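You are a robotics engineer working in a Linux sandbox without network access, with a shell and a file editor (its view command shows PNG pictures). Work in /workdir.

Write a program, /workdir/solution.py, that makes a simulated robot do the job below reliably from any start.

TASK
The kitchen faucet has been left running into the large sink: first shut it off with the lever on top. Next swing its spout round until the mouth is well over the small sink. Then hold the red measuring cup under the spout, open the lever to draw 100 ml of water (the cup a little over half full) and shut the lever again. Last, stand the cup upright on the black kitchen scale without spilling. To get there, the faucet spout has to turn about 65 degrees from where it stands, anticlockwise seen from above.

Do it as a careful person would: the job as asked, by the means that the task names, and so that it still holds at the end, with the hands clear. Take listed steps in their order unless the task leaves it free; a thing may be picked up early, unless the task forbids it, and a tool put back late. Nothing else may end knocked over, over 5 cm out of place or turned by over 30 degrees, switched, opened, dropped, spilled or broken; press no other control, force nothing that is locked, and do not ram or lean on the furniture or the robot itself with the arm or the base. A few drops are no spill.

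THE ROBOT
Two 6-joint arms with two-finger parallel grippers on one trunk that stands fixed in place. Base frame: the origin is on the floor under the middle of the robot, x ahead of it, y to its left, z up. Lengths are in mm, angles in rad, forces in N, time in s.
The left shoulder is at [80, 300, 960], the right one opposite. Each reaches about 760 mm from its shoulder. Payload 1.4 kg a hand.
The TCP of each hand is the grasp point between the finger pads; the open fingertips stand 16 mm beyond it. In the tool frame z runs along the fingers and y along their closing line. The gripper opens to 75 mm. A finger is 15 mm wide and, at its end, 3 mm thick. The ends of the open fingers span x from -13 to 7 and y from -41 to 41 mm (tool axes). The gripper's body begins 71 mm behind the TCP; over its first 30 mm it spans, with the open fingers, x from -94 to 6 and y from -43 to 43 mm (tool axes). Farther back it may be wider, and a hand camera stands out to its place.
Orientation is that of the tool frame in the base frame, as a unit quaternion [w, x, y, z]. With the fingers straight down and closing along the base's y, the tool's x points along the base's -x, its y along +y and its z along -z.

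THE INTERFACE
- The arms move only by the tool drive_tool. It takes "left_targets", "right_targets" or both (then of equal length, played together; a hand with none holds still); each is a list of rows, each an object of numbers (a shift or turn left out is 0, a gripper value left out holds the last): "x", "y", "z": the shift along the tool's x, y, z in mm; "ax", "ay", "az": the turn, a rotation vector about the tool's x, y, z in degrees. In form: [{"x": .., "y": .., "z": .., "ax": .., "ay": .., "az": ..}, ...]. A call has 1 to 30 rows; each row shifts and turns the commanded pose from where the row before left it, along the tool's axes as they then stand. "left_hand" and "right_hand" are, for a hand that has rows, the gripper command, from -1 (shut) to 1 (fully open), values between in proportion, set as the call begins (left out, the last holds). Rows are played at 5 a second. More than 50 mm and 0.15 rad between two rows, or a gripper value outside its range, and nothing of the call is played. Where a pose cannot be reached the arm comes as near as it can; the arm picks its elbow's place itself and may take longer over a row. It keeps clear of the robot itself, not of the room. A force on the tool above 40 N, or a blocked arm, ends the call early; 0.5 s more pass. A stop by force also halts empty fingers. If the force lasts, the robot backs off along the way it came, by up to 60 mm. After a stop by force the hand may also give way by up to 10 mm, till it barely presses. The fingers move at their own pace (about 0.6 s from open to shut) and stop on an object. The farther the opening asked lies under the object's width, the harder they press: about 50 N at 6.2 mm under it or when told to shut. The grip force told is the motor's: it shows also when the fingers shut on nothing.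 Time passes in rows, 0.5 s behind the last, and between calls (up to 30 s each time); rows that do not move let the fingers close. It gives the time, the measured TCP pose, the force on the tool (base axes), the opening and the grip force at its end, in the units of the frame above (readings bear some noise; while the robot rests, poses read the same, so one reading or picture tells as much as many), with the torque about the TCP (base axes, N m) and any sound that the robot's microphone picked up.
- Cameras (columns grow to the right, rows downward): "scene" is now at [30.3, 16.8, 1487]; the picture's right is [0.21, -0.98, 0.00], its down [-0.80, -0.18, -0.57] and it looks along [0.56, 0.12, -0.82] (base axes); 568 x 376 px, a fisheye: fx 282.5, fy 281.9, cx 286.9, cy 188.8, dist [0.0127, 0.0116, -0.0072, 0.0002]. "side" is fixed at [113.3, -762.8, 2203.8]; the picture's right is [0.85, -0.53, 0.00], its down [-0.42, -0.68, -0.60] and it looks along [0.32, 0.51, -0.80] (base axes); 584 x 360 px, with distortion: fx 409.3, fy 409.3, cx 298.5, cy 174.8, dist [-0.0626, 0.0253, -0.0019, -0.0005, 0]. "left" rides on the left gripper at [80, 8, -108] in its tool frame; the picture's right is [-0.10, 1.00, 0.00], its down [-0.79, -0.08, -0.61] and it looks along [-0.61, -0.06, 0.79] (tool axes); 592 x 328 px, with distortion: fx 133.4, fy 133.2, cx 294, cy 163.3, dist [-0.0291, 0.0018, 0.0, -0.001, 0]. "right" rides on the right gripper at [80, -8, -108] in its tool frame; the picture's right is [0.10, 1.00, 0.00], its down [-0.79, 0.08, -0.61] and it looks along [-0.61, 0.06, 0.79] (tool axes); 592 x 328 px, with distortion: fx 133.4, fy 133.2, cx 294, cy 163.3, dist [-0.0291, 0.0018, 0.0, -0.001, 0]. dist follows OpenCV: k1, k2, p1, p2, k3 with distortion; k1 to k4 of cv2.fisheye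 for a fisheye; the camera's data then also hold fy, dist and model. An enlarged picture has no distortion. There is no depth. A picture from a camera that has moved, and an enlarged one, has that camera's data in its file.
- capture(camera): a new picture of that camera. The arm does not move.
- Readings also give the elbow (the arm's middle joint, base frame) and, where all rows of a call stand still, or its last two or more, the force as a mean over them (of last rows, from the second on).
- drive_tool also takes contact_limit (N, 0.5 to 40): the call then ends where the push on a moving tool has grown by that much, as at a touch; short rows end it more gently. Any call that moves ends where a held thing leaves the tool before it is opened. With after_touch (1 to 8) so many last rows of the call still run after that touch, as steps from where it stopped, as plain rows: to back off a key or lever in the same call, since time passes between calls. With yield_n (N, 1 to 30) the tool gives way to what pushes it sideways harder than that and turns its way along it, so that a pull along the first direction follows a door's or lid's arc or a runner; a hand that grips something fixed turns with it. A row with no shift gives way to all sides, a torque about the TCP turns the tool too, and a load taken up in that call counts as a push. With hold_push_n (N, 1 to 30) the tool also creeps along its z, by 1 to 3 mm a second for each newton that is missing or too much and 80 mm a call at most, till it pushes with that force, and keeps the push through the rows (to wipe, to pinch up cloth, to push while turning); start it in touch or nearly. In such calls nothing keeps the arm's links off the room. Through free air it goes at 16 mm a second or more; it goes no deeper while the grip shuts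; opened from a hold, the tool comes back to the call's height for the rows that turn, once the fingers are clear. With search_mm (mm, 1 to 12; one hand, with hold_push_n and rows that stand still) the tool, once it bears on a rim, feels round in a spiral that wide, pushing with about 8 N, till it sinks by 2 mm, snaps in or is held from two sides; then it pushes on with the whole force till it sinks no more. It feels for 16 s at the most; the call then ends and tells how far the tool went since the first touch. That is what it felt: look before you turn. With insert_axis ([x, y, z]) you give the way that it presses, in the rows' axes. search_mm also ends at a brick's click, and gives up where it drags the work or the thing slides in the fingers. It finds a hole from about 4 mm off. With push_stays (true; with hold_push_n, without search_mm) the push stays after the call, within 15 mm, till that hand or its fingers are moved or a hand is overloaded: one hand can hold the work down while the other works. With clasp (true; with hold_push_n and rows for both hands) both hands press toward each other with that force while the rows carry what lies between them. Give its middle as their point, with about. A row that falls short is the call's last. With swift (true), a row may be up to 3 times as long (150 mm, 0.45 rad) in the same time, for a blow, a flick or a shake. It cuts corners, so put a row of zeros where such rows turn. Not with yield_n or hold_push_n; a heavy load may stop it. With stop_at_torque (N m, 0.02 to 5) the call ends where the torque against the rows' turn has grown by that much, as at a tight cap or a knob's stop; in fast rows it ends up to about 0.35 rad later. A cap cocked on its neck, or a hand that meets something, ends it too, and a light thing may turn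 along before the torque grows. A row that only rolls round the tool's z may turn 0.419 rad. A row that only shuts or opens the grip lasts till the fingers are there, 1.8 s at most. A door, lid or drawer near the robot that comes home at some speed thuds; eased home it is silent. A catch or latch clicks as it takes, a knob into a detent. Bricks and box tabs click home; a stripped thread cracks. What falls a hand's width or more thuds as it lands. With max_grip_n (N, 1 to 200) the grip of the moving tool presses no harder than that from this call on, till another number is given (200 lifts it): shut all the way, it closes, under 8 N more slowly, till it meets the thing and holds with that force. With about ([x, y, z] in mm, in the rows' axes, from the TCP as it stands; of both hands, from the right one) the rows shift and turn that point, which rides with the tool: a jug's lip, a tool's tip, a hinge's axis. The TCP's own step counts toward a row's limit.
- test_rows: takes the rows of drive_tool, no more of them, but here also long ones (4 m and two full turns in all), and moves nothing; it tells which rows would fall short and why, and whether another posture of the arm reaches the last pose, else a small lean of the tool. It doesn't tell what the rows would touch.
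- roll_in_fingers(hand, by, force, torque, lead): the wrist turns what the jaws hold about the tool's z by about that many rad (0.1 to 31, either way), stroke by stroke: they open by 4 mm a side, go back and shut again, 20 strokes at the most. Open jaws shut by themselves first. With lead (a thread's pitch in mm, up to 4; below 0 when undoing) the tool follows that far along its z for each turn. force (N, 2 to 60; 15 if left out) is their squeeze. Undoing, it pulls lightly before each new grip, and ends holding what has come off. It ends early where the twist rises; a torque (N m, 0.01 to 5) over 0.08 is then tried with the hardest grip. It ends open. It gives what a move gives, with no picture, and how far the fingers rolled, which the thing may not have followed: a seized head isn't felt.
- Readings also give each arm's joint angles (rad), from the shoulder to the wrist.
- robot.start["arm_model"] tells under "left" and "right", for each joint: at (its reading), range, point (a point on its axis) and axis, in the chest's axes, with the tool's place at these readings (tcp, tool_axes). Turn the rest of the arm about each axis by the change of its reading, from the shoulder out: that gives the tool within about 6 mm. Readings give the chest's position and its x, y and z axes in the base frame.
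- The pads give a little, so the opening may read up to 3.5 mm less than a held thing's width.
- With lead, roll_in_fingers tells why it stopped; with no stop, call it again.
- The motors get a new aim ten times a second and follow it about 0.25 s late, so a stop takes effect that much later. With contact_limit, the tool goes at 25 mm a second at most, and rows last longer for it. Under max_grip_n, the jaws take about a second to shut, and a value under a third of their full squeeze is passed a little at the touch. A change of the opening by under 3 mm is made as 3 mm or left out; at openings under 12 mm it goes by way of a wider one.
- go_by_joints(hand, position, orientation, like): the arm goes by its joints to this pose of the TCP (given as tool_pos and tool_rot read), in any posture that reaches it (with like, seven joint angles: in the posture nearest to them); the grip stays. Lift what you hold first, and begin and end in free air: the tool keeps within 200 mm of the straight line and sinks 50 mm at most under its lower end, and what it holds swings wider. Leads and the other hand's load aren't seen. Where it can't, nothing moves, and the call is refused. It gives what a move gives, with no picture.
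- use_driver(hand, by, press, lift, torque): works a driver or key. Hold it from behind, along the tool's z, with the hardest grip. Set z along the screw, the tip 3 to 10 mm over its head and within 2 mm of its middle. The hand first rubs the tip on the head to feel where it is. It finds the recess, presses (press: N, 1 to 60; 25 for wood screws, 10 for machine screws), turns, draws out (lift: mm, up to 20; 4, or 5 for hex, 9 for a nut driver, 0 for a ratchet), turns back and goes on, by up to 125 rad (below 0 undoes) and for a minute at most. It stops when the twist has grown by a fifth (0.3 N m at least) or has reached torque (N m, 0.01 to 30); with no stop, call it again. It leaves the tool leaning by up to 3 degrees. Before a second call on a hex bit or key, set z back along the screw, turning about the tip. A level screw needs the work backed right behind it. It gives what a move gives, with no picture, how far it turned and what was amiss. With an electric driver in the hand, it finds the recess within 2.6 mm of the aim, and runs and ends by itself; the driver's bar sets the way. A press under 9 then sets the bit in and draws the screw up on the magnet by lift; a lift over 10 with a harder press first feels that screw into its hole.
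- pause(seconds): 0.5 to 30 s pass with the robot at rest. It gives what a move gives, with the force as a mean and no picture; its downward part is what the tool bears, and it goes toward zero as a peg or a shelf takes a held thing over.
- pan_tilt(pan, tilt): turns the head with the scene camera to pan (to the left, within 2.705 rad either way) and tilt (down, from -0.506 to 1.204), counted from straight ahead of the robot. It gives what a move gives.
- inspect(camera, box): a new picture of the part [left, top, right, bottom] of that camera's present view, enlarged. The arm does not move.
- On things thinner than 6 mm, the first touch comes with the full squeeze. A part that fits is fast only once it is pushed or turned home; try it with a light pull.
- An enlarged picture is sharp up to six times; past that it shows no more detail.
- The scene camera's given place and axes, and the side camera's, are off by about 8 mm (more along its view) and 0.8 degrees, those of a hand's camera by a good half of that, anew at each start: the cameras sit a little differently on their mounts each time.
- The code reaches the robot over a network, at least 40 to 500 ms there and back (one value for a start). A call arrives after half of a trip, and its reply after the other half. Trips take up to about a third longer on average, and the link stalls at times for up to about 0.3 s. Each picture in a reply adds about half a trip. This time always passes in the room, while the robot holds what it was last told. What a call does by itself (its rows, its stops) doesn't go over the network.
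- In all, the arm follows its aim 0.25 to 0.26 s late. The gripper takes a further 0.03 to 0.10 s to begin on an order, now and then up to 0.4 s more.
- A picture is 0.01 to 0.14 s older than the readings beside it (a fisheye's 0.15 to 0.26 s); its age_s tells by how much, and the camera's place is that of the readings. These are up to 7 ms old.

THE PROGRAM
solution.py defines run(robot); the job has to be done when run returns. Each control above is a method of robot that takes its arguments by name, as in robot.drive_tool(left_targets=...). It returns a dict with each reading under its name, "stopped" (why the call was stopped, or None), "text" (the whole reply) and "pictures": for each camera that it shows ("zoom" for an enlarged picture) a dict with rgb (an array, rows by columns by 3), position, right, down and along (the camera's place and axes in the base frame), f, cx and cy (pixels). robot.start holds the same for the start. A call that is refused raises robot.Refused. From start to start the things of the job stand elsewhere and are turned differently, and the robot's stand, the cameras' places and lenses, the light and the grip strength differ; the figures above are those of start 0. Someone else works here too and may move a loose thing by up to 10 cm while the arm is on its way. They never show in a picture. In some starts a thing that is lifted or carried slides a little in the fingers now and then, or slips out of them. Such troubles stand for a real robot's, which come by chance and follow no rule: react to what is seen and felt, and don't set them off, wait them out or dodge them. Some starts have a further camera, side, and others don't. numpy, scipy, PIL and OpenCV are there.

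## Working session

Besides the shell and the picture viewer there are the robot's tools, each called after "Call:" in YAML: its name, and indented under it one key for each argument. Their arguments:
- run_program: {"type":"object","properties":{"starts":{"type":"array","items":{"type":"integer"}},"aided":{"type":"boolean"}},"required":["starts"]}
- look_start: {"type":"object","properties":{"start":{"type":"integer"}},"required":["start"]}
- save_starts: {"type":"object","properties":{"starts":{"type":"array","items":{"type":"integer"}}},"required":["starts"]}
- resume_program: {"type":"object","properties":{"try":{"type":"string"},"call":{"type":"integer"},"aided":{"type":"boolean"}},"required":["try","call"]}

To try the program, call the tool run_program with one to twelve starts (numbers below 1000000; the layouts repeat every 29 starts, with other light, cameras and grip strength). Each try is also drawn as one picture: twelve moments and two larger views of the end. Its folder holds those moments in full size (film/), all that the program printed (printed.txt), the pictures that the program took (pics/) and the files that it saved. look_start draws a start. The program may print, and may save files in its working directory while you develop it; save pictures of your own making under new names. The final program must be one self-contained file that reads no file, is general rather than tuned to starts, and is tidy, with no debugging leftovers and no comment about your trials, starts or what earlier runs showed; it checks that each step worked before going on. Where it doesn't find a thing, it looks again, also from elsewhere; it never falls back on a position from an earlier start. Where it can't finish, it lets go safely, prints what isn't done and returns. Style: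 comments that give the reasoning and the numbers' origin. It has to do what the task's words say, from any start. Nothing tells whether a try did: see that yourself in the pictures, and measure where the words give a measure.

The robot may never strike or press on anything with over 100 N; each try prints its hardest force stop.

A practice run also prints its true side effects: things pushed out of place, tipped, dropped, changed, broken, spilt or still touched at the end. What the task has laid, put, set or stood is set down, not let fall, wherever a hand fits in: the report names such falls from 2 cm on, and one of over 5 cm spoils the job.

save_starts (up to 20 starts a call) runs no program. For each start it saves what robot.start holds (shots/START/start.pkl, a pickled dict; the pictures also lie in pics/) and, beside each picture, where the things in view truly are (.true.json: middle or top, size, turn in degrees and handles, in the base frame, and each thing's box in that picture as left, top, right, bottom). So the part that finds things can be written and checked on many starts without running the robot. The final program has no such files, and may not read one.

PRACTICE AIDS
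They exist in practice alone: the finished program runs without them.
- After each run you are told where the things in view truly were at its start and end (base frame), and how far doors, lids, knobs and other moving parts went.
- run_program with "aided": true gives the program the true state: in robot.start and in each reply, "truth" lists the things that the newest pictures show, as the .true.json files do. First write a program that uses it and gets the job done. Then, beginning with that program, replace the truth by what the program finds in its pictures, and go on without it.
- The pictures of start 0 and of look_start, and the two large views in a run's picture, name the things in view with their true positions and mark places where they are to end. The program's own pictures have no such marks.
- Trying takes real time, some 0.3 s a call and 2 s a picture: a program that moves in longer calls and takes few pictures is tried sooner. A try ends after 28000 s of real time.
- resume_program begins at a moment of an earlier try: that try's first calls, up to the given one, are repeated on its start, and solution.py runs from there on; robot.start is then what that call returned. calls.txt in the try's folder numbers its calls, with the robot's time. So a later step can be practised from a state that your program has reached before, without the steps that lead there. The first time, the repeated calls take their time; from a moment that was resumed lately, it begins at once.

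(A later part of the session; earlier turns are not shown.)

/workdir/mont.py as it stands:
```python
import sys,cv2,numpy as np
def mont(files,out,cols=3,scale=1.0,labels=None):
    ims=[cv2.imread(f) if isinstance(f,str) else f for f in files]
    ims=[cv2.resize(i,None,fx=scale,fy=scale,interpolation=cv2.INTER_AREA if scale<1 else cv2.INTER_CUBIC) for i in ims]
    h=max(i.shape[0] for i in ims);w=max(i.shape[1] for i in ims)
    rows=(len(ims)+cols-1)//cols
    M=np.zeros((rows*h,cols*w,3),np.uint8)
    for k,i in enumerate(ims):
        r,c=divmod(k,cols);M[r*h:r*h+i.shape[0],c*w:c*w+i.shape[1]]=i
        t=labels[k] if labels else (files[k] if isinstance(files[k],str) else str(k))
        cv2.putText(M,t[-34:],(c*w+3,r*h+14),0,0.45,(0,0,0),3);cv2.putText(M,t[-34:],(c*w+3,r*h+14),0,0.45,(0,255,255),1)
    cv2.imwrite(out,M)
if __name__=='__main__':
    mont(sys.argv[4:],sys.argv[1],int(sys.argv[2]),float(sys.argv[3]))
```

View /workdir/v/a.png

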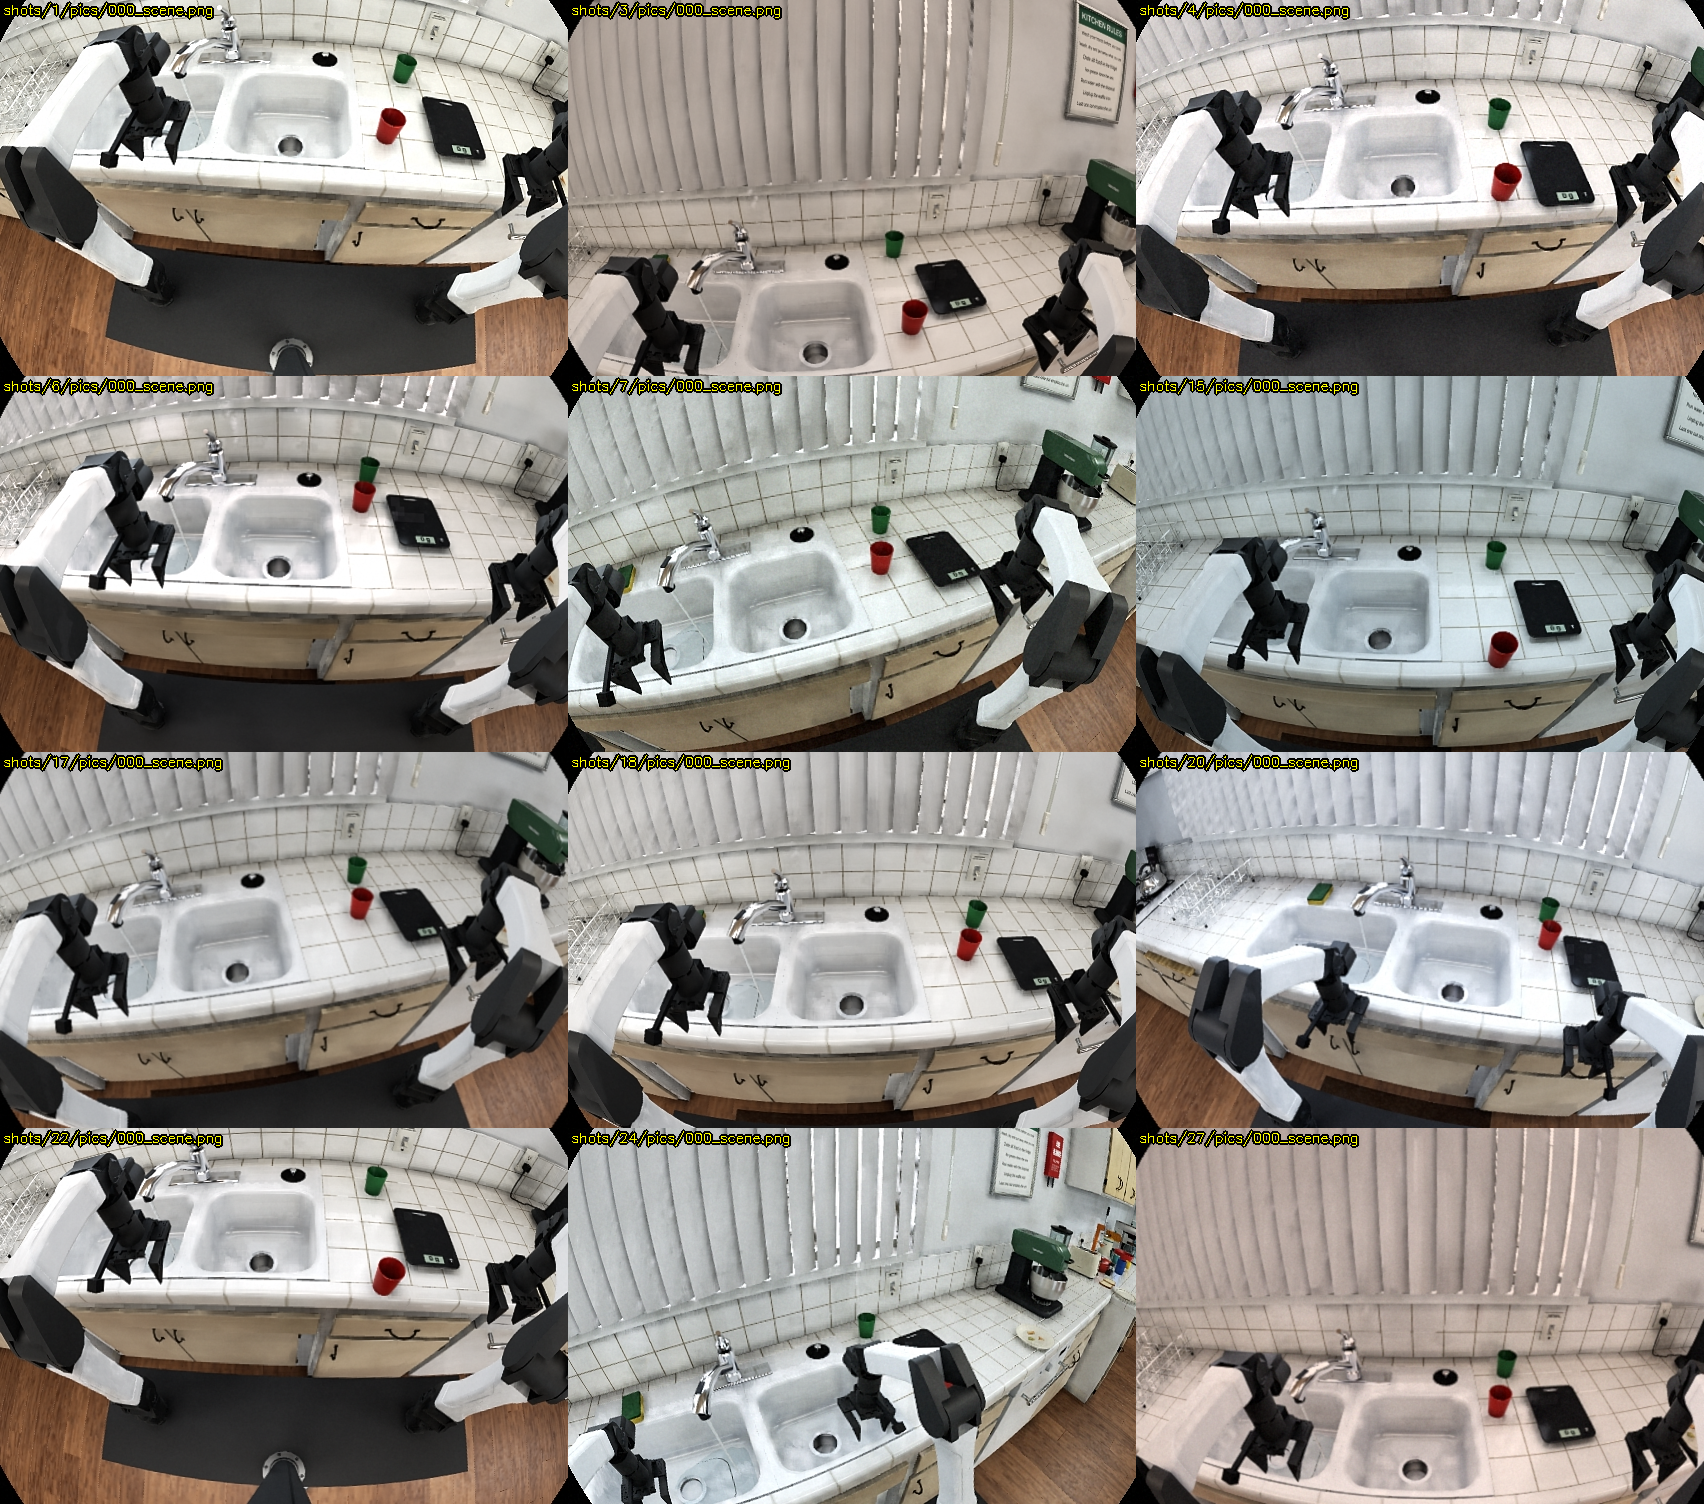

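```bash
cd /workdir; cat > solution.py <<'E'
import numpy as np, cv2
def proj(p,P):
    d=np.array(P,float)-p['position']; v=np.array([d@p['right'],d@p['down'],d@p['along']])
    if p.get('model')=='fisheye':
        r=np.hypot(v[0],v[1]); th=np.arctan2(r,v[2]); k=p['dist']
        t=th*(1+k[0]*th**2+k[1]*th**4+k[2]*th**6+k[3]*th**8)
        return np.array([p['cx']+p['f']*t*v[0]/r,p['cy']+p['fy']*t*v[1]/r])
    return np.array([p['cx']+p['f']*v[0]/v[2],p['cy']+p['f']*v[1]/v[2]])
def run(robot):
    s=robot.start
    T={t['name']:t for t in s['truth']}
    print(s['truth'])
    print([m for m in dir(robot) if not m.startswith('_')])
    r=robot.pan_tilt(pan=0.1,tilt=0.7); print(r['text'])
    r=robot.capture(camera='scene'); print(r['text']); print(r.keys())
    for cam in ('scene','side'):
        p=r['pictures']['scene'] if cam=='scene' else s['pictures']['side']
        for P,h in (([790,260,1030],55),([830,250,1080],25),(T['measuring cup']['centre'],25),(T['kitchen scale']['centre'],50),([650,50,850],80)):
            u,v=proj(p,P)
            z=robot.inspect(camera=cam,box=[int(u-h*1.3),int(v-h),int(u+h*1.3),int(v+h)])
            print(z['text']); q=z['pictures']['zoom']; print({k:(v if k!='rgb' else v.shape) for k,v in q.items()})
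E
```

```text
(no output)
```

Call:
run_program:
  starts: [0]
  aided: true

```text
start 0: the program ran to its end; ended at 4 s after 12 calls; force stops 0; side effects: none; picture: runs/003_start0/film.png
truly, at the start (base frame, mm): faucet lever middle [839.0, 250.0, 1071.0], turned to 20.0 degrees (shut 0.0, open 32.0); faucet spout middle [743.0, 291.0, 1029.0], turned to -22.0 degrees (shut -22.0, open 62.0); measuring cup middle [582.0, -193.0, 949.0], turned -49.0 degrees; kitchen scale pan top [618.0, -456.0, 928.0], turned -90.0 degrees; kitchen scale tare button middle [514.0, -511.0, 929.0], slid to -0.0 (shut 0.0, open 2.0); kitchen scale middle [600.0, -456.0, 919.0], turned -90.0 degrees; sponge drawer middle [592.0, -415.0, 675.0], slid to 0.0 (shut 0.0, open 390.0)
truly, at the end (base frame, mm): faucet lever middle [839.0, 250.0, 1071.0], turned to 20.0 degrees (shut 0.0, open 32.0); faucet spout middle [743.0, 291.0, 1029.0], turned to -22.0 degrees (shut -22.0, open 62.0); measuring cup middle [582.0, -193.0, 949.0], turned -49.0 degrees; kitchen scale pan top [618.0, -456.0, 928.0], turned -90.0 degrees; kitchen scale tare button middle [514.0, -511.0, 929.0], slid to -0.0 (shut 0.0, open 2.0); kitchen scale middle [600.0, -456.0, 919.0], turned -90.0 degrees; sponge drawer middle [592.0, -415.0, 675.0], slid to 0.0 (shut 0.0, open 390.0)
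truly, parts that move: faucet lever turns from 0 (shut) to 32 (open) degrees: 20 at the start, 20 to 20 on the way, 20 at the end; faucet spout turns from -22 (shut) to 62 (open) degrees: -22 at the start, -22 to -22 on the way, -22 at the end; kitchen scale tare button slides from 0 (shut) to 2 (open) mm: -0 at the start, -0 to -0 on the way, -0 at the end; sponge drawer slides from 0 (shut) to 390 (open) mm: 0 at the start, 0 to 0 on the way, 0 at the end
76 , -0.6445]), 'f': 2118.9, 'cx': 680.9, 'cy': 745.4, 'age_s': 0.174, 'rgb': (568, 568, 3)}
7.50 times; it has an f, cx and cy of its own
{'position': array([  46.5,    9.3, 1509.3]), 'right': array([ 0.0994, -0.995 ,  0.    ]), 'down': array([-0.6413, -0.0641, -0.7646]), 'along': array([ 0.7608,  0.076 , -0.6445]), 'f': 2118.9, 'cx': -445.5, 'cy': -0.7, 'age_s': 0.171, 'rgb': (568, 568, 3)}
2.76 times; it has an f, cx and cy of its own
{'position': array([  46.5,    9.3, 1509.3]), 'right': array([ 0.0994, -0.995 ,  0.    ]), 'down': array([-0.6413, -0.0641, -0.7646]), 'along': array([ 0.7608,  0.076 , -0.6445]), 'f': 780.6, 'cx': -294.9, 'cy': 133.3, 'age_s': 0.187, 'rgb': (568, 568, 3)}
2.46 times; it has an f, cx and cy of its own
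{'position': array([  46.5,    9.3, 1509.3]), 'right': array([ 0.0994, -0.995 ,  0.    ]), 'down': array([-0.6413, -0.0641, -0.7646]), 'along': array([ 0.7608,  0.076 , -0.6445]), 'f': 695.4, 'cx': 265.5, 'cy': 183.9, 'age_s': 0.184, 'rgb': (568, 568, 3)}
3.25 times; it has an f, cx and cy of its own
{'position': array([ 113.3, -762.8, 2203.8]), 'right': array([ 0.848, -0.53 ,  0.   ]), 'down': array([-0.4223, -0.6755, -0.6045]), 'along': array([ 0.3204,  0.5126, -0.7966]), 'f': 1328.4, 'cx': 268.7, 'cy': 394.3, 'age_s': 0.031, 'rgb': (359, 584, 3)}
7.15 times; it has an f, cx and cy of its own
{'position': array([ 113.3, -762.8, 2203.8]), 'right': array([ 0.848, -0.53 ,  0.   ]), 'down': array([-0.4223, -0.6755, -0.6045]), 'along': array([ 0.3204,  0.5126, -0.7966]), 'f': 2925.5, 'cx': 170.0, 'cy': 729.9, 'age_s': 0.028, 'rgb': (359, 584, 3)}
7.14 times; it has an f, cx and cy of its own
{'position': array([ 113.3, -762.8, 2203.8]), 'right': array([ 0.848, -0.53 ,  0.   ]), 'down': array([-0.4223, -0.6755, -0.6045]), 'along': array([ 0.3204,  0.5126, -0.7966]), 'f': 2920.5, 'cx': 98.3, 'cy': -172.7, 'age_s': 0.034, 'rgb': (359, 584, 3)}
3.49 times; it has an f, cx and cy of its own
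{'position': array([ 113.3, -762.8, 2203.8]), 'right': array([ 0.848, -0.53 ,  0.   ]), 'down': array([-0.4223, -0.6755, -0.6045]), 'along': array([ 0.3204,  0.5126, -0.7966]), 'f': 1428.2, 'cx': 20.3, 'cy': -214.1, 'age_s': 0.031, 'rgb': (359, 584, 3)}
2.23 times; it has an f, cx and cy of its own
{'position': array([ 113.3, -762.8, 2203.8]), 'right': array([ 0.848, -0.53 ,  0.   ]), 'down': array([-0.4223, -0.6755, -0.6045]), 'along': array([ 0.3204,  0.5126, -0.7966]), 'f': 912.6, 'cx': 279.3, 'cy': 156.2, 'age_s': 0.047, 'rgb': (359, 584, 3)}
```

```bash
cd /workdir; ls runs/003_start0 runs/003_start0/*/; head -c 2500 runs/003_start0/printed.txt; cat runs/003_start0/calls.txt; python3 mont.py v/a.png 3 1 runs/003_start0/pics/*zoom*.png
```

```text
runs/003_start0:
calls.txt
film
film.png
pics
printed.txt
solution.py

runs/003_start0/film/:
00_0s.png
01_0s.png
02_0s.png
03_1s.png
04_1s.png
05_1s.png
06_1s.png
07_1s.png
08_1s.png
09_4s.png
10_4s.png
11_4s.png

runs/003_start0/pics/:
000_left.json
000_left.png
000_right.json
000_right.png
000_scene.json
000_scene.png
000_side.json
000_side.png
002_scene.json
002_scene.png
003_zoom.json
003_zoom.png
004_zoom.json
004_zoom.png
005_zoom.json
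005_zoom.png
006_zoom.json
006_zoom.png
007_zoom.json
007_zoom.png
008_zoom.json
008_zoom.png
009_zoom.json
009_zoom.png
010_zoom.json
010_zoom.png
011_zoom.json
011_zoom.png
012_zoom.json
012_zoom.png
[{'name': 'faucet lever', 'centre': [839.0, 250.0, 1071.0], 'handles': [[801.0, 250.0, 1122.0]], 'moves': 'turns', 'axis': [0.0, 1.0, 0.0], 'pivot': [855.0, 250.0, 1050.0], 'now': 20.0, 'shut_open': [0.0, 32.0]}, {'name': 'faucet spout', 'centre': [743.0, 291.0, 1029.0], 'handles': [[706.0, 306.0, 1060.0]], 'moves': 'turns', 'axis': [0.0, 0.0, 1.0], 'pivot': [845.0, 250.0, 910.0], 'now': -22.0, 'shut_open': [-22.0, 62.0]}, {'name': 'measuring cup', 'centre': [582.0, -193.0, 949.0], 'size': [66.0, 63.0, 78.0], 'yaw': -49.0, 'tilt': 0, 'foot_top_z': [910.0, 988.0]}, {'name': 'kitchen scale pan', 'top': [618.0, -456.0, 928.0], 'size': [146.0, 140.0], 'yaw': -90.0}, {'name': 'kitchen scale tare button', 'centre': [514.0, -511.0, 929.0], 'handles': [[514.0, -511.0, 931.0]], 'moves': 'slides', 'axis': [0.0, 0.0, -1.0], 'now': -0.0, 'shut_open': [0.0, 2.0]}, {'name': 'kitchen scale', 'centre': [600.0, -456.0, 919.0], 'size': [170.0, 220.0, 18.0], 'yaw': -90.0, 'tilt': 0, 'foot_top_z': [910.0, 928.0]}, {'name': 'sponge drawer', 'centre': [592.0, -415.0, 675.0], 'handles': [[379.0, -415.0, 690.0]], 'moves': 'slides', 'axis': [-1.0, 0.0, 0.0], 'now': 0.0, 'shut_open': [0.0, 390.0]}]
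['Refused', 'start']
clock: 1.3
left_tool_pos: [306.6, 302.2, 885.0]
left_tool_rot: [0.003, 0.001, 1.0, 0.004]
left_force: [-0.4, -0.8, -0.5]
left_torque: [-0.01, -0.04, 0.01]
left_grip_width: 75.0
left_grasp_force: 0.1
left_joint angles: [-0.003, 0.136, 0.0, 2.065, 0.934, 1.578, -0.005]
left_elbow: [115.9, 299.9, 1222.0]
right_tool_pos: [306.2, -303.0, 884.2]
right_tool_rot: [0.002, 0.001, 1.0, -0.003]
right_force: [0.4, -0.3, -0.8]
right_torque: [0.03, 0.02, 0.0]
right_grip_width: 75.0
right_grasp_force: 0.1
right_joint angles: [-0.005, 0.138, 0.0, 2.066, 0.934, 1.578, -0.003]
right_elbow: [116.1, -299.9, 1221.0]
chest position: [-0.1, -0.1, 960.2]
chest axes: [[1.0, 0.0, 0.0], [0.0, 1.0, 0.0], [0.0, 0.0, 1.0]]
head pan, tilt: [0.099, 0.7]
taken
dict_keys(['stopped', 'text', 'taken', 'truth', 'pictures'])
3.60 times; it has an f, cx and cy of its own
{'position': array([  46.5,    9.3, 1509.3]), 'right': array([ 0.0994, -0.995 ,  0.    ]), 'down': array([-0.6413, -0.0641, -0.7646]), 'along': array([ 0.7608,  0.076 , -0.6445]), 'f': 1015.9, 'cx': 507.8, 'cy': 444.7, 'age_s': 0.181, 'rgb': (568, 568, 3)}
7.50 times; it has an f, cx and cy of its own
{'position': array([  46.5,    9.3, 1509.3]), 'right': array([ 0.0994, -0.995 ,  0.    ]), 'down': array([-0.6413, -0.0641, -0.7646]), 'alon1 1.3 s pan_tilt
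2 1.4 s capture
3 1.6 s inspect
4 1.9 s inspect
5 2.1 s inspect
6 2.4 s inspect
7 2.6 s inspect
8 2.9 s inspect
9 3.1 s inspect
10 3.3 s inspect
11 3.6 s inspect
12 3.8 s inspect
```

View /workdir/v/a.png

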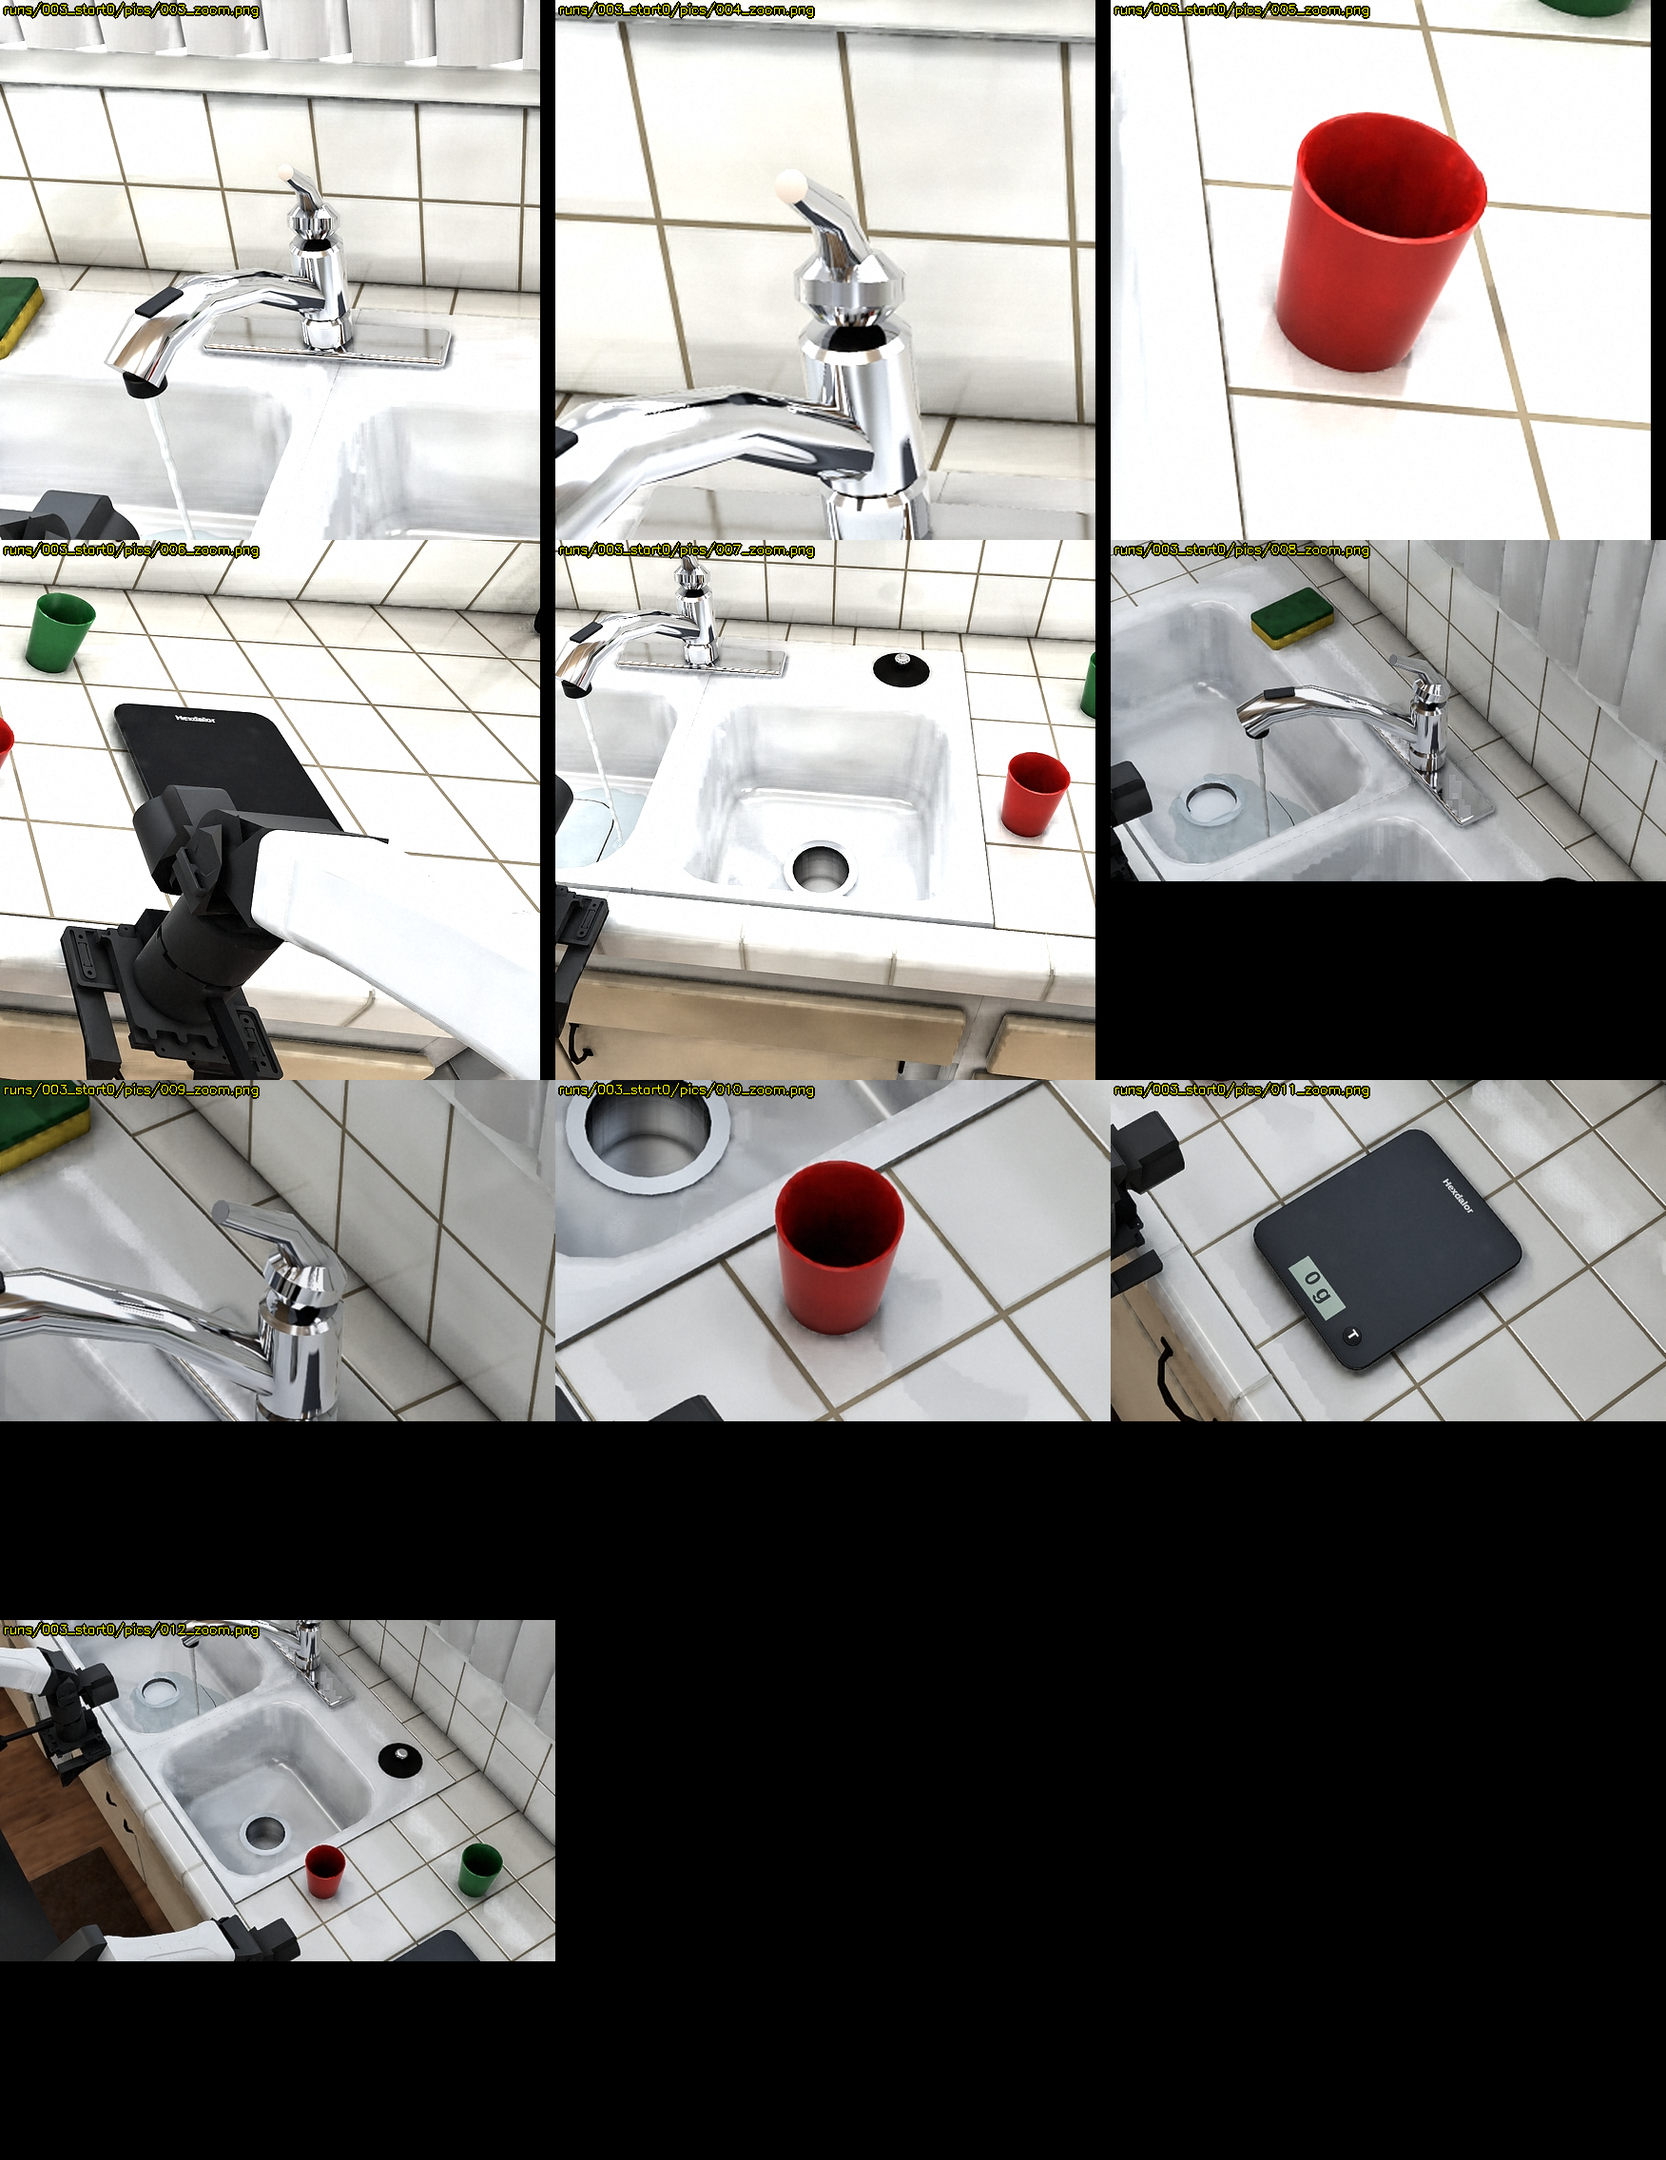

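```bash
cd /workdir
cat > lib0.py <<'E'
import numpy as np, cv2, pickle, time
from scipy.spatial.transform import Rotation as Rot
np.set_printoptions(precision=1,suppress=True,linewidth=200)
rad=np.radians
def Rx(a): return Rot.from_rotvec([a,0,0]).as_matrix()
def Ry(a): return Rot.from_rotvec([0,a,0]).as_matrix()
def Rz(a): return Rot.from_rotvec([0,0,a]).as_matrix()
LEVEL=np.array([[0,0,1.],[0,1,0],[-1,0,0]])
def hand_R(yaw,pitch,roll=0):
    return Rz(rad(yaw))@Ry(rad(pitch))@LEVEL@Rz(rad(roll))
def ypr(R):
    z=R[:,2]; yaw=np.arctan2(z[1],z[0]); p=np.arcsin(-z[2])
    M=(Rz(yaw)@Ry(p)@LEVEL).T@R
    return np.degrees([yaw,p,np.arctan2(M[1,0],M[0,0])])
def q2R(q): return Rot.from_quat([q[1],q[2],q[3],q[0]]).as_matrix()
def R2q(R):
    q=Rot.from_matrix(R).as_quat(); return [float(q[3]),float(q[0]),float(q[1]),float(q[2])]
def ik(side,p,R):
    y0=300 if side=='left' else -300
    W=p-166.6*R[:,2]-43.4*R[:,0]
    q1=np.arctan2(W[1]-y0,W[0]-60)
    M=Rz(-q1)@R; z=M[:,2]
    yaw=np.arcsin(z[1]); pit=np.arctan2(-z[2],z[0])
    N=(Ry(pit)@Rz(yaw)@LEVEL).T@M; roll=np.arctan2(N[1,0],N[0,0])
    r=np.hypot(W[0]-60,W[1]-y0)-20-73.8*np.cos(pit); h=W[2]-960+73.8*np.sin(pit)
    d=np.hypot(r,h); a,b=264.,252.2
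    el=np.arccos(np.clip((d*d-a*a-b*b)/(2*a*b),-1,1))
    up=np.arctan2(h,r)+np.arctan2(b*np.sin(el),a+b*np.cos(el))
    fore=el-up
    return dict(slack=a+b-d,q=np.array([q1,np.pi/2-up,el+0.24,pit-fore-0.243,yaw,roll]))
def project(p,P):
    d=np.asarray(P,float)-p['position']; x,y,z=d@p['right'],d@p['down'],d@p['along']
    m=p.get('model'); fy=p.get('fy',p['f'])
    if m=='fisheye':
        r=np.hypot(x,y); th=np.arctan2(r,z); k=p['dist']
        t=th*(1+k[0]*th**2+k[1]*th**4+k[2]*th**6+k[3]*th**8); x,y=t*x/r,t*y/r
    else:
        x,y=x/z,y/z
        if m:
            k1,k2,p1,p2,k3=p['dist']; r2=x*x+y*y; g=1+k1*r2+k2*r2**2+k3*r2**3
            x,y=x*g+2*p1*x*y+p2*(r2+2*x*x),y*g+p1*(r2+2*y*y)+2*p2*x*y
    return np.stack([p['cx']+p['f']*x,p['cy']+fy*y],-1)
class Bot:
    def __init__(s,robot):
        s.r=robot; s.last=dict(robot.start); s.pics=dict(robot.start.get('pictures',{})); s.T={}
        s.note(robot.start)
        s.cmd={h:s.pose(h) for h in('left','right')}
    def note(s,r):
        s.last.update({k:v for k,v in r.items() if k!='pictures'})
        for k,v in r.get('pictures',{}).items(): s.pics[k]=v
        for t in r.get('truth',[]) or []: s.T[t['name']]=t
        return r
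    def pose(s,h): return np.array(s.last[h+'_tool_pos'],float),q2R(s.last[h+'_tool_rot'])
    def rows(s,h,p,R,step=40,turn=0.12,n=None):
        p0,R0=s.cmd[h]; w=Rot.from_matrix(R0.T@R).as_rotvec()
        n=n or int(max(1,np.ceil(np.linalg.norm(p-p0)/step),np.ceil(np.linalg.norm(w)/turn)))
        out=[]
        for i in range(n):
            Ri=R0@Rot.from_rotvec(w*i/n).as_matrix(); d=Ri.T@(p-p0)/n; a=np.degrees(w/n)
            out.append(dict(zip(('x','y','z','ax','ay','az'),map(float,[*d,*a]))))
        return out
    def move(s,h,p,R=None,step=40,turn=0.12,n=None,grip=None,hold=0,**kw):
        p=np.array(p,float); R=s.cmd[h][1] if R is None else R
        rows=s.rows(h,p,R,step,turn,n)+[dict(x=0.)]*hold
        if grip is not None: kw[h+'_hand']=grip
        for i in range(0,len(rows),30):
            r=s.note(s.r.drive_tool(**{h+'_targets':rows[i:i+30]},**kw))
            if r['stopped']: print('STOP',r['stopped']); break
        s.cmd[h]=(p,R); s.show(h)
        return r
    def show(s,h):
        p,R=s.pose(h); c=s.cmd[h]
        print('%.1f'%s.last['clock'],h,'cmd',c[0],ypr(c[1]),'err',p-c[0],ypr(R)-ypr(c[1]),'F',s.last[h+'_force'],'g',s.last[h+'_grip_width'],s.last[h+'_grasp_force'],'slack %.0f'%ik(h,*c)['slack'])
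    def cap(s,cam): return s.note(s.r.capture(camera=cam))['pictures'][cam]
    def zoom(s,cam,P,half):
        if cam not in s.pics: s.cap(cam)
        p=s.pics[cam]; u,v=project(p,P); H,W=p['rgb'].shape[:2]; a=1 if cam=='scene' else W/H
        return s.box(cam,[max(0,int(u-half*a)),max(0,int(v-half)),min(W,int(u+half*a)),min(H,int(v+half))])
    def box(s,cam,b): return s.note(s.r.inspect(camera=cam,box=b))['pictures']['zoom']
E
cat > mk.sh <<'E'
#!/bin/bash
cat lib0.py $1 > solution.py
E
chmod +x mk.sh
cat > e1.py <<'E'
def run(robot):
    b=Bot(robot); P=np.array(b.T['faucet spout']['pivot'])
    for h in('left','right'): print(ik(h,*b.pose(h)),b.last[h+'_joint angles'])
    b.note(robot.pan_tilt(pan=0.1,tilt=0.7))
    r=b.move('left',b.cmd['left'][0]+[0,0,200]); print(r['text'],r.keys(),r['pictures'].keys() if 'pictures' in r else None)
    b.move('right',b.cmd['right'][0]+[0,0,200])
    b.move('left',[450,280,1150],hand_R(0,45))
    print(ik('left',*b.pose('left')),b.last['left_joint angles'])
    b.cap('left'); b.cap('scene')
    b.move('left',P+[-260,0,230],hand_R(0,25))
    b.cap('left'); b.zoom('left',P+[-60,0,130],70)
    b.move('left',P+[-170,0,240],hand_R(0,0,90))
    print(ik('left',*b.pose('left')),b.last['left_joint angles'])
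    b.cap('left'); b.zoom('left',P+[-20,0,180],45)
    b.move('left',P+[-100,0,220],hand_R(0,-8,90))
    b.cap('left'); b.zoom('left',P+[-20,0,180],55)
    b.cap('scene'); b.zoom('scene',P+[-60,0,180],45)
    b.zoom('side',P+[-100,0,180],45)
    b.move('left',P+[-200,0,260],hand_R(0,0,0))
    b.move('right',[500,-100,1100],hand_R(35,30))
    b.move('right',[600,0,1050],hand_R(35,25))
    print(ik('right',*b.pose('right')),b.last['right_joint angles'])
    b.cap('right'); b.zoom('right',P+[-90,30,140],55);b.zoom('right',P+[-20,0,180],28)
    b.zoom('side',[520,-60,1020],45)
    b.cap('scene')
E
./mk.sh e1.py
```

```text
(no output)
```

Call:
run_program:
  starts: [1]
  aided: true

```text
start 1: the program ran to its end; ended at 22 s after 26 calls; force stops 2, the hardest at 40 N; side effects: none; picture: runs/004_start1/film.png
truly, at the start (base frame, mm): faucet lever middle [789.0, 250.0, 1071.0], turned to 20.0 degrees (shut 0.0, open 32.0); faucet spout middle [693.0, 291.0, 1029.0], turned to -22.0 degrees (shut -22.0, open 62.0); measuring cup middle [492.0, -209.0, 949.0], turned -138.0 degrees; kitchen scale pan top [568.0, -429.0, 928.0], turned -90.0 degrees; kitchen scale tare button middle [464.0, -484.0, 929.0], slid to -0.0 (shut 0.0, open 2.0); kitchen scale middle [550.0, -429.0, 919.0], turned -90.0 degrees; lime peel middle [435.0, -817.0, 923.0], turned 15.0 degrees; dessert plate middle [435.0, -850.0, 920.0], turned 0.0 degrees
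truly, at the end (base frame, mm): faucet lever middle [789.0, 250.0, 1071.0], turned to 20.0 degrees (shut 0.0, open 32.0); faucet spout middle [693.0, 291.0, 1029.0], turned to -22.0 degrees (shut -22.0, open 62.0); measuring cup middle [536.0, -185.0, 949.0], turned -160.0 degrees; kitchen scale pan top [568.0, -429.0, 928.0], turned -90.0 degrees; kitchen scale middle [550.0, -429.0, 919.0], turned -90.0 degrees; measuring cup middle [750.0, -299.0, 949.0], turned 0.0 degrees; kitchen scale tare button middle [464.0, -484.0, 929.0], slid to -0.0 (shut 0.0, open 2.0); sink stopper middle [805.0, -50.0, 924.0], turned 0.0 degrees; sponge drawer middle [542.0, -415.0, 675.0], slid to 0.0 (shut 0.0, open 390.0)
truly, parts that move: faucet lever turns from 0 (shut) to 32 (open) degrees: 20 at the start, 20 to 20 on the way, 20 at the end; faucet spout turns from -22 (shut) to 62 (open) degrees: -22 at the start, -22 to -22 on the way, -22 at the end; kitchen scale tare button slides from 0 (shut) to 2 (open) mm: -0 at the start, -0 to -0 on the way, -0 at the end; sponge drawer slides from 0 (shut) to 390 (open) mm: 0 at the start, 0 to 0 on the way, 0 at the end
.0], [0.0, 1.0, 0.0], [0.0, 0.0, 1.0]]
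head pan, tilt: [0.099, 0.698] dict_keys(['stopped', 'text', 'clock', 'left_tool_pos', 'left_tool_rot', 'left_force', 'left_torque', 'left_grip_width', 'left_grasp_force', 'left_joint angles', 'left_elbow', 'left hand out of reach, approached as far as the arm can', 'right_tool_pos', 'right_tool_rot', 'right_force', 'right_torque', 'right_grip_width', 'right_grasp_force', 'right_joint angles', 'right_elbow', "left joints allow a turn about the tool's z of", 'chest position', 'chest axes', 'head pan, tilt', 'truth', 'pictures']) dict_keys([])
3.3 right cmd [ 236.8 -463.  1234.2] [-90.2  89.7 -89.8] err [  -0.2    0.1 -200. ] [0. 0. 0.] F [-1.7, 0.5, -1.3] g 75.1 0.1 slack -57
5.3 left cmd [ 450.  280. 1150.] [ 0. 45.  0.] err [   2.1   -1.  -196.5] [-0.3 -0.6 -0.6] F [3.8, -0.3, 3.2] g 75.1 0.0 slack 62
{'slack': np.float64(215.2169984558298), 'q': array([-0.1, -0. ,  2.1,  0.2,  0. , -0.1])} [0.065, -0.04, 0.0, 2.136, 0.248, 1.613, 0.052]
7.0 left cmd [ 535.  250. 1140.] [ 0. 25.  0.] err [  -4.3   -2.5 -189.6] [-0.3 -0.2  0.3] F [-9.4, 1.8, 9.1] g 75.1 0.1 slack 103
10.9 left cmd [ 625.  250. 1150.] [ 0. -0. 90.] err [  -2.4   -7.4 -174.1] [-0.8 -4.3 -1.3] F [-4.9, -0.1, 5.8] g 74.8 0.1 slack 148
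{'slack': np.float64(201.922439032248), 'q': array([-0.2,  0.7,  2.1, -1.3,  0.2,  1.6])} [0.246, 0.689, 0.0, 2.072, -1.267, 1.801, -1.566]
STOP stopped in row 2 (left hand): the arm was blocked; the commanded pose is now the measured one
12.3 left cmd [ 695.  250. 1130.] [ 0. -8. 90.] err [ -60.3   -7.8 -149.9] [-0.4  1.6 -1.5] F [2.9, -0.8, -0.5] g 75.1 0.1 slack 107
16.9 left cmd [ 595.  250. 1170.] [ 0. -0.  0.] err [ -57.2   -5.  -150.3] [-0.6  1.8 -1.2] F [2.9, -1.2, -2.9] g 75.1 0.1 slack 140
STOP stopped in row 12 (right hand): the force on the tool passed its limit at 40 N (the readings are from after the stop); the commanded pose is now the measured one
19.9 right cmd [ 500. -100. 1100.] [35. 30. -0.] err [ -27.5  -44.1 -176.1] [-3.3  6.   1.5] F [0.7, -0.1, -0.8] g 75.1 0.0 slack 107
STOP stopped in row 2 (right hand): the force on the tool passed its limit at 40 N (the readings are from after the stop); the commanded pose is now the measured one
20.9 right cmd [ 600.    0. 1050.] [35. 25. -0.] err [-123.  -140.9 -125.5] [-3.4 10.5  1.6] F [1.8, -0.4, 0.6] g 75.1 0.1 slack 55
{'slack': np.float64(221.40707165634961), 'q': array([ 0.3,  0.1,  2.2, -0.1,  0.2, -0.1])} [0.3, 0.145, 0.0, 2.166, -0.105, 1.367, -0.119]
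```

```bash
cd /workdir; head -c 3500 runs/004_start1/printed.txt; cat runs/004_start1/calls.txt | head -12
```

```text
{'slack': np.float64(103.35167522001933), 'q': array([-0. ,  0.1,  1.5,  1.5,  0. ,  0. ])} [0.005, 0.084, 0.0, 1.527, 1.531, 1.578, -0.003]
{'slack': np.float64(112.32457373969964), 'q': array([-0.6,  0. ,  1.6,  1.5, -0. , -0.6])} [-0.632, 0.024, 0.0, 1.585, 1.529, 1.576, -0.627]
2.4 left cmd [ 305.5  299.9 1233.2] [75.7 89.5 76.2] err [   0.    -0.1 -200. ] [0. 0. 0.] F [0.0, -0.1, 0.7] g 75.1 0.1 slack -63
clock: 2.4
left_tool_pos: [305.5, 299.8, 1033.2]
left_tool_rot: [0.001, 0.004, 1.0, 0.004]
left_force: [0.0, -0.1, 0.7]
left_torque: [-0.02, 0.03, -0.04]
left_grip_width: 75.1
left_grasp_force: 0.1
left_joint angles: [0.005, 0.084, 0.0, 1.527, 1.531, 1.578, -0.003]
left_elbow: [102.0, 299.9, 1223.1]
left hand out of reach, approached as far as the arm can: row 1 (row 1: joint 4 at its end (1 is at the shoulder); short by 42.0 mm and 0.0 rad)
right_tool_pos: [236.8, -463.0, 1034.2]
right_tool_rot: [0.0, 0.003, 1.0, -0.003]
right_force: [0.6, -0.5, -0.6]
right_torque: [-0.01, 0.01, 0.03]
right_grip_width: 75.1
right_grasp_force: 0.2
right_joint angles: [-0.632, 0.024, 0.0, 1.585, 1.529, 1.576, -0.627]
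right_elbow: [81.1, -316.1, 1224.0]
left joints allow a turn about the tool's z of: [2.094, -2.094]
chest position: [0.2, 0.1, 960.2]
chest axes: [[1.0, 0.0, 0.0], [0.0, 1.0, 0.0], [0.0, 0.0, 1.0]]
head pan, tilt: [0.099, 0.698] dict_keys(['stopped', 'text', 'clock', 'left_tool_pos', 'left_tool_rot', 'left_force', 'left_torque', 'left_grip_width', 'left_grasp_force', 'left_joint angles', 'left_elbow', 'left hand out of reach, approached as far as the arm can', 'right_tool_pos', 'right_tool_rot', 'right_force', 'right_torque', 'right_grip_width', 'right_grasp_force', 'right_joint angles', 'right_elbow', "left joints allow a turn about the tool's z of", 'chest position', 'chest axes', 'head pan, tilt', 'truth', 'pictures']) dict_keys([])
3.3 right cmd [ 236.8 -463.  1234.2] [-90.2  89.7 -89.8] err [  -0.2    0.1 -200. ] [0. 0. 0.] F [-1.7, 0.5, -1.3] g 75.1 0.1 slack -57
5.3 left cmd [ 450.  280. 1150.] [ 0. 45.  0.] err [   2.1   -1.  -196.5] [-0.3 -0.6 -0.6] F [3.8, -0.3, 3.2] g 75.1 0.0 slack 62
{'slack': np.float64(215.2169984558298), 'q': array([-0.1, -0. ,  2.1,  0.2,  0. , -0.1])} [0.065, -0.04, 0.0, 2.136, 0.248, 1.613, 0.052]
7.0 left cmd [ 535.  250. 1140.] [ 0. 25.  0.] err [  -4.3   -2.5 -189.6] [-0.3 -0.2  0.3] F [-9.4, 1.8, 9.1] g 75.1 0.1 slack 103
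10.9 left cmd [ 625.  250. 1150.] [ 0. -0. 90.] err [  -2.4   -7.4 -174.1] [-0.8 -4.3 -1.3] F [-4.9, -0.1, 5.8] g 74.8 0.1 slack 148
{'slack': np.float64(201.922439032248), 'q': array([-0.2,  0.7,  2.1, -1.3,  0.2,  1.6])} [0.246, 0.689, 0.0, 2.072, -1.267, 1.801, -1.566]
STOP stopped in row 2 (left hand): the arm was blocked; the commanded pose is now the measured one
12.3 left cmd [ 695.  250. 1130.] [ 0. -8. 90.] err [ -60.3   -7.8 -149.9] [-0.4  1.6 -1.5] F [2.9, -0.8, -0.5] g 75.1 0.1 slack 107
16.9 left cmd [ 595.  250. 1170.] [ 0. -0.  0.] err [ -57.2   -5.  -150.3] [-0.6  1.8 -1.2] F [2.9, -1.2, -2.9] g 75.1 0.1 slack 140
STOP stopped in row 12 (right hand): the force on the tool passed its limit at 40 N (the readings are from after the stop); the commanded pose is now the measured one
19.9 right cmd [ 500. -100. 1100.] [35. 30. -0.] err [ -27.5  -44.1 -176.1] [-3.3  6.   1.5] F [0.7, -0.1, -0.8] g 75.1 0.0 slack 107
STOP stopped in row 2 (right hand): the force on the tool passed its limit at 40 N (the readings are from after the stop); the commanded pose is now the mea1 1.4 s pan_tilt
2 2.4 s drive_tool
3 3.3 s drive_tool
4 5.3 s drive_tool
5 5.5 s capture
6 5.7 s capture
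7 7.0 s drive_tool
8 7.2 s capture
9 7.4 s inspect
10 10.9 s drive_tool
11 11.0 s capture
12 11.3 s inspect
```

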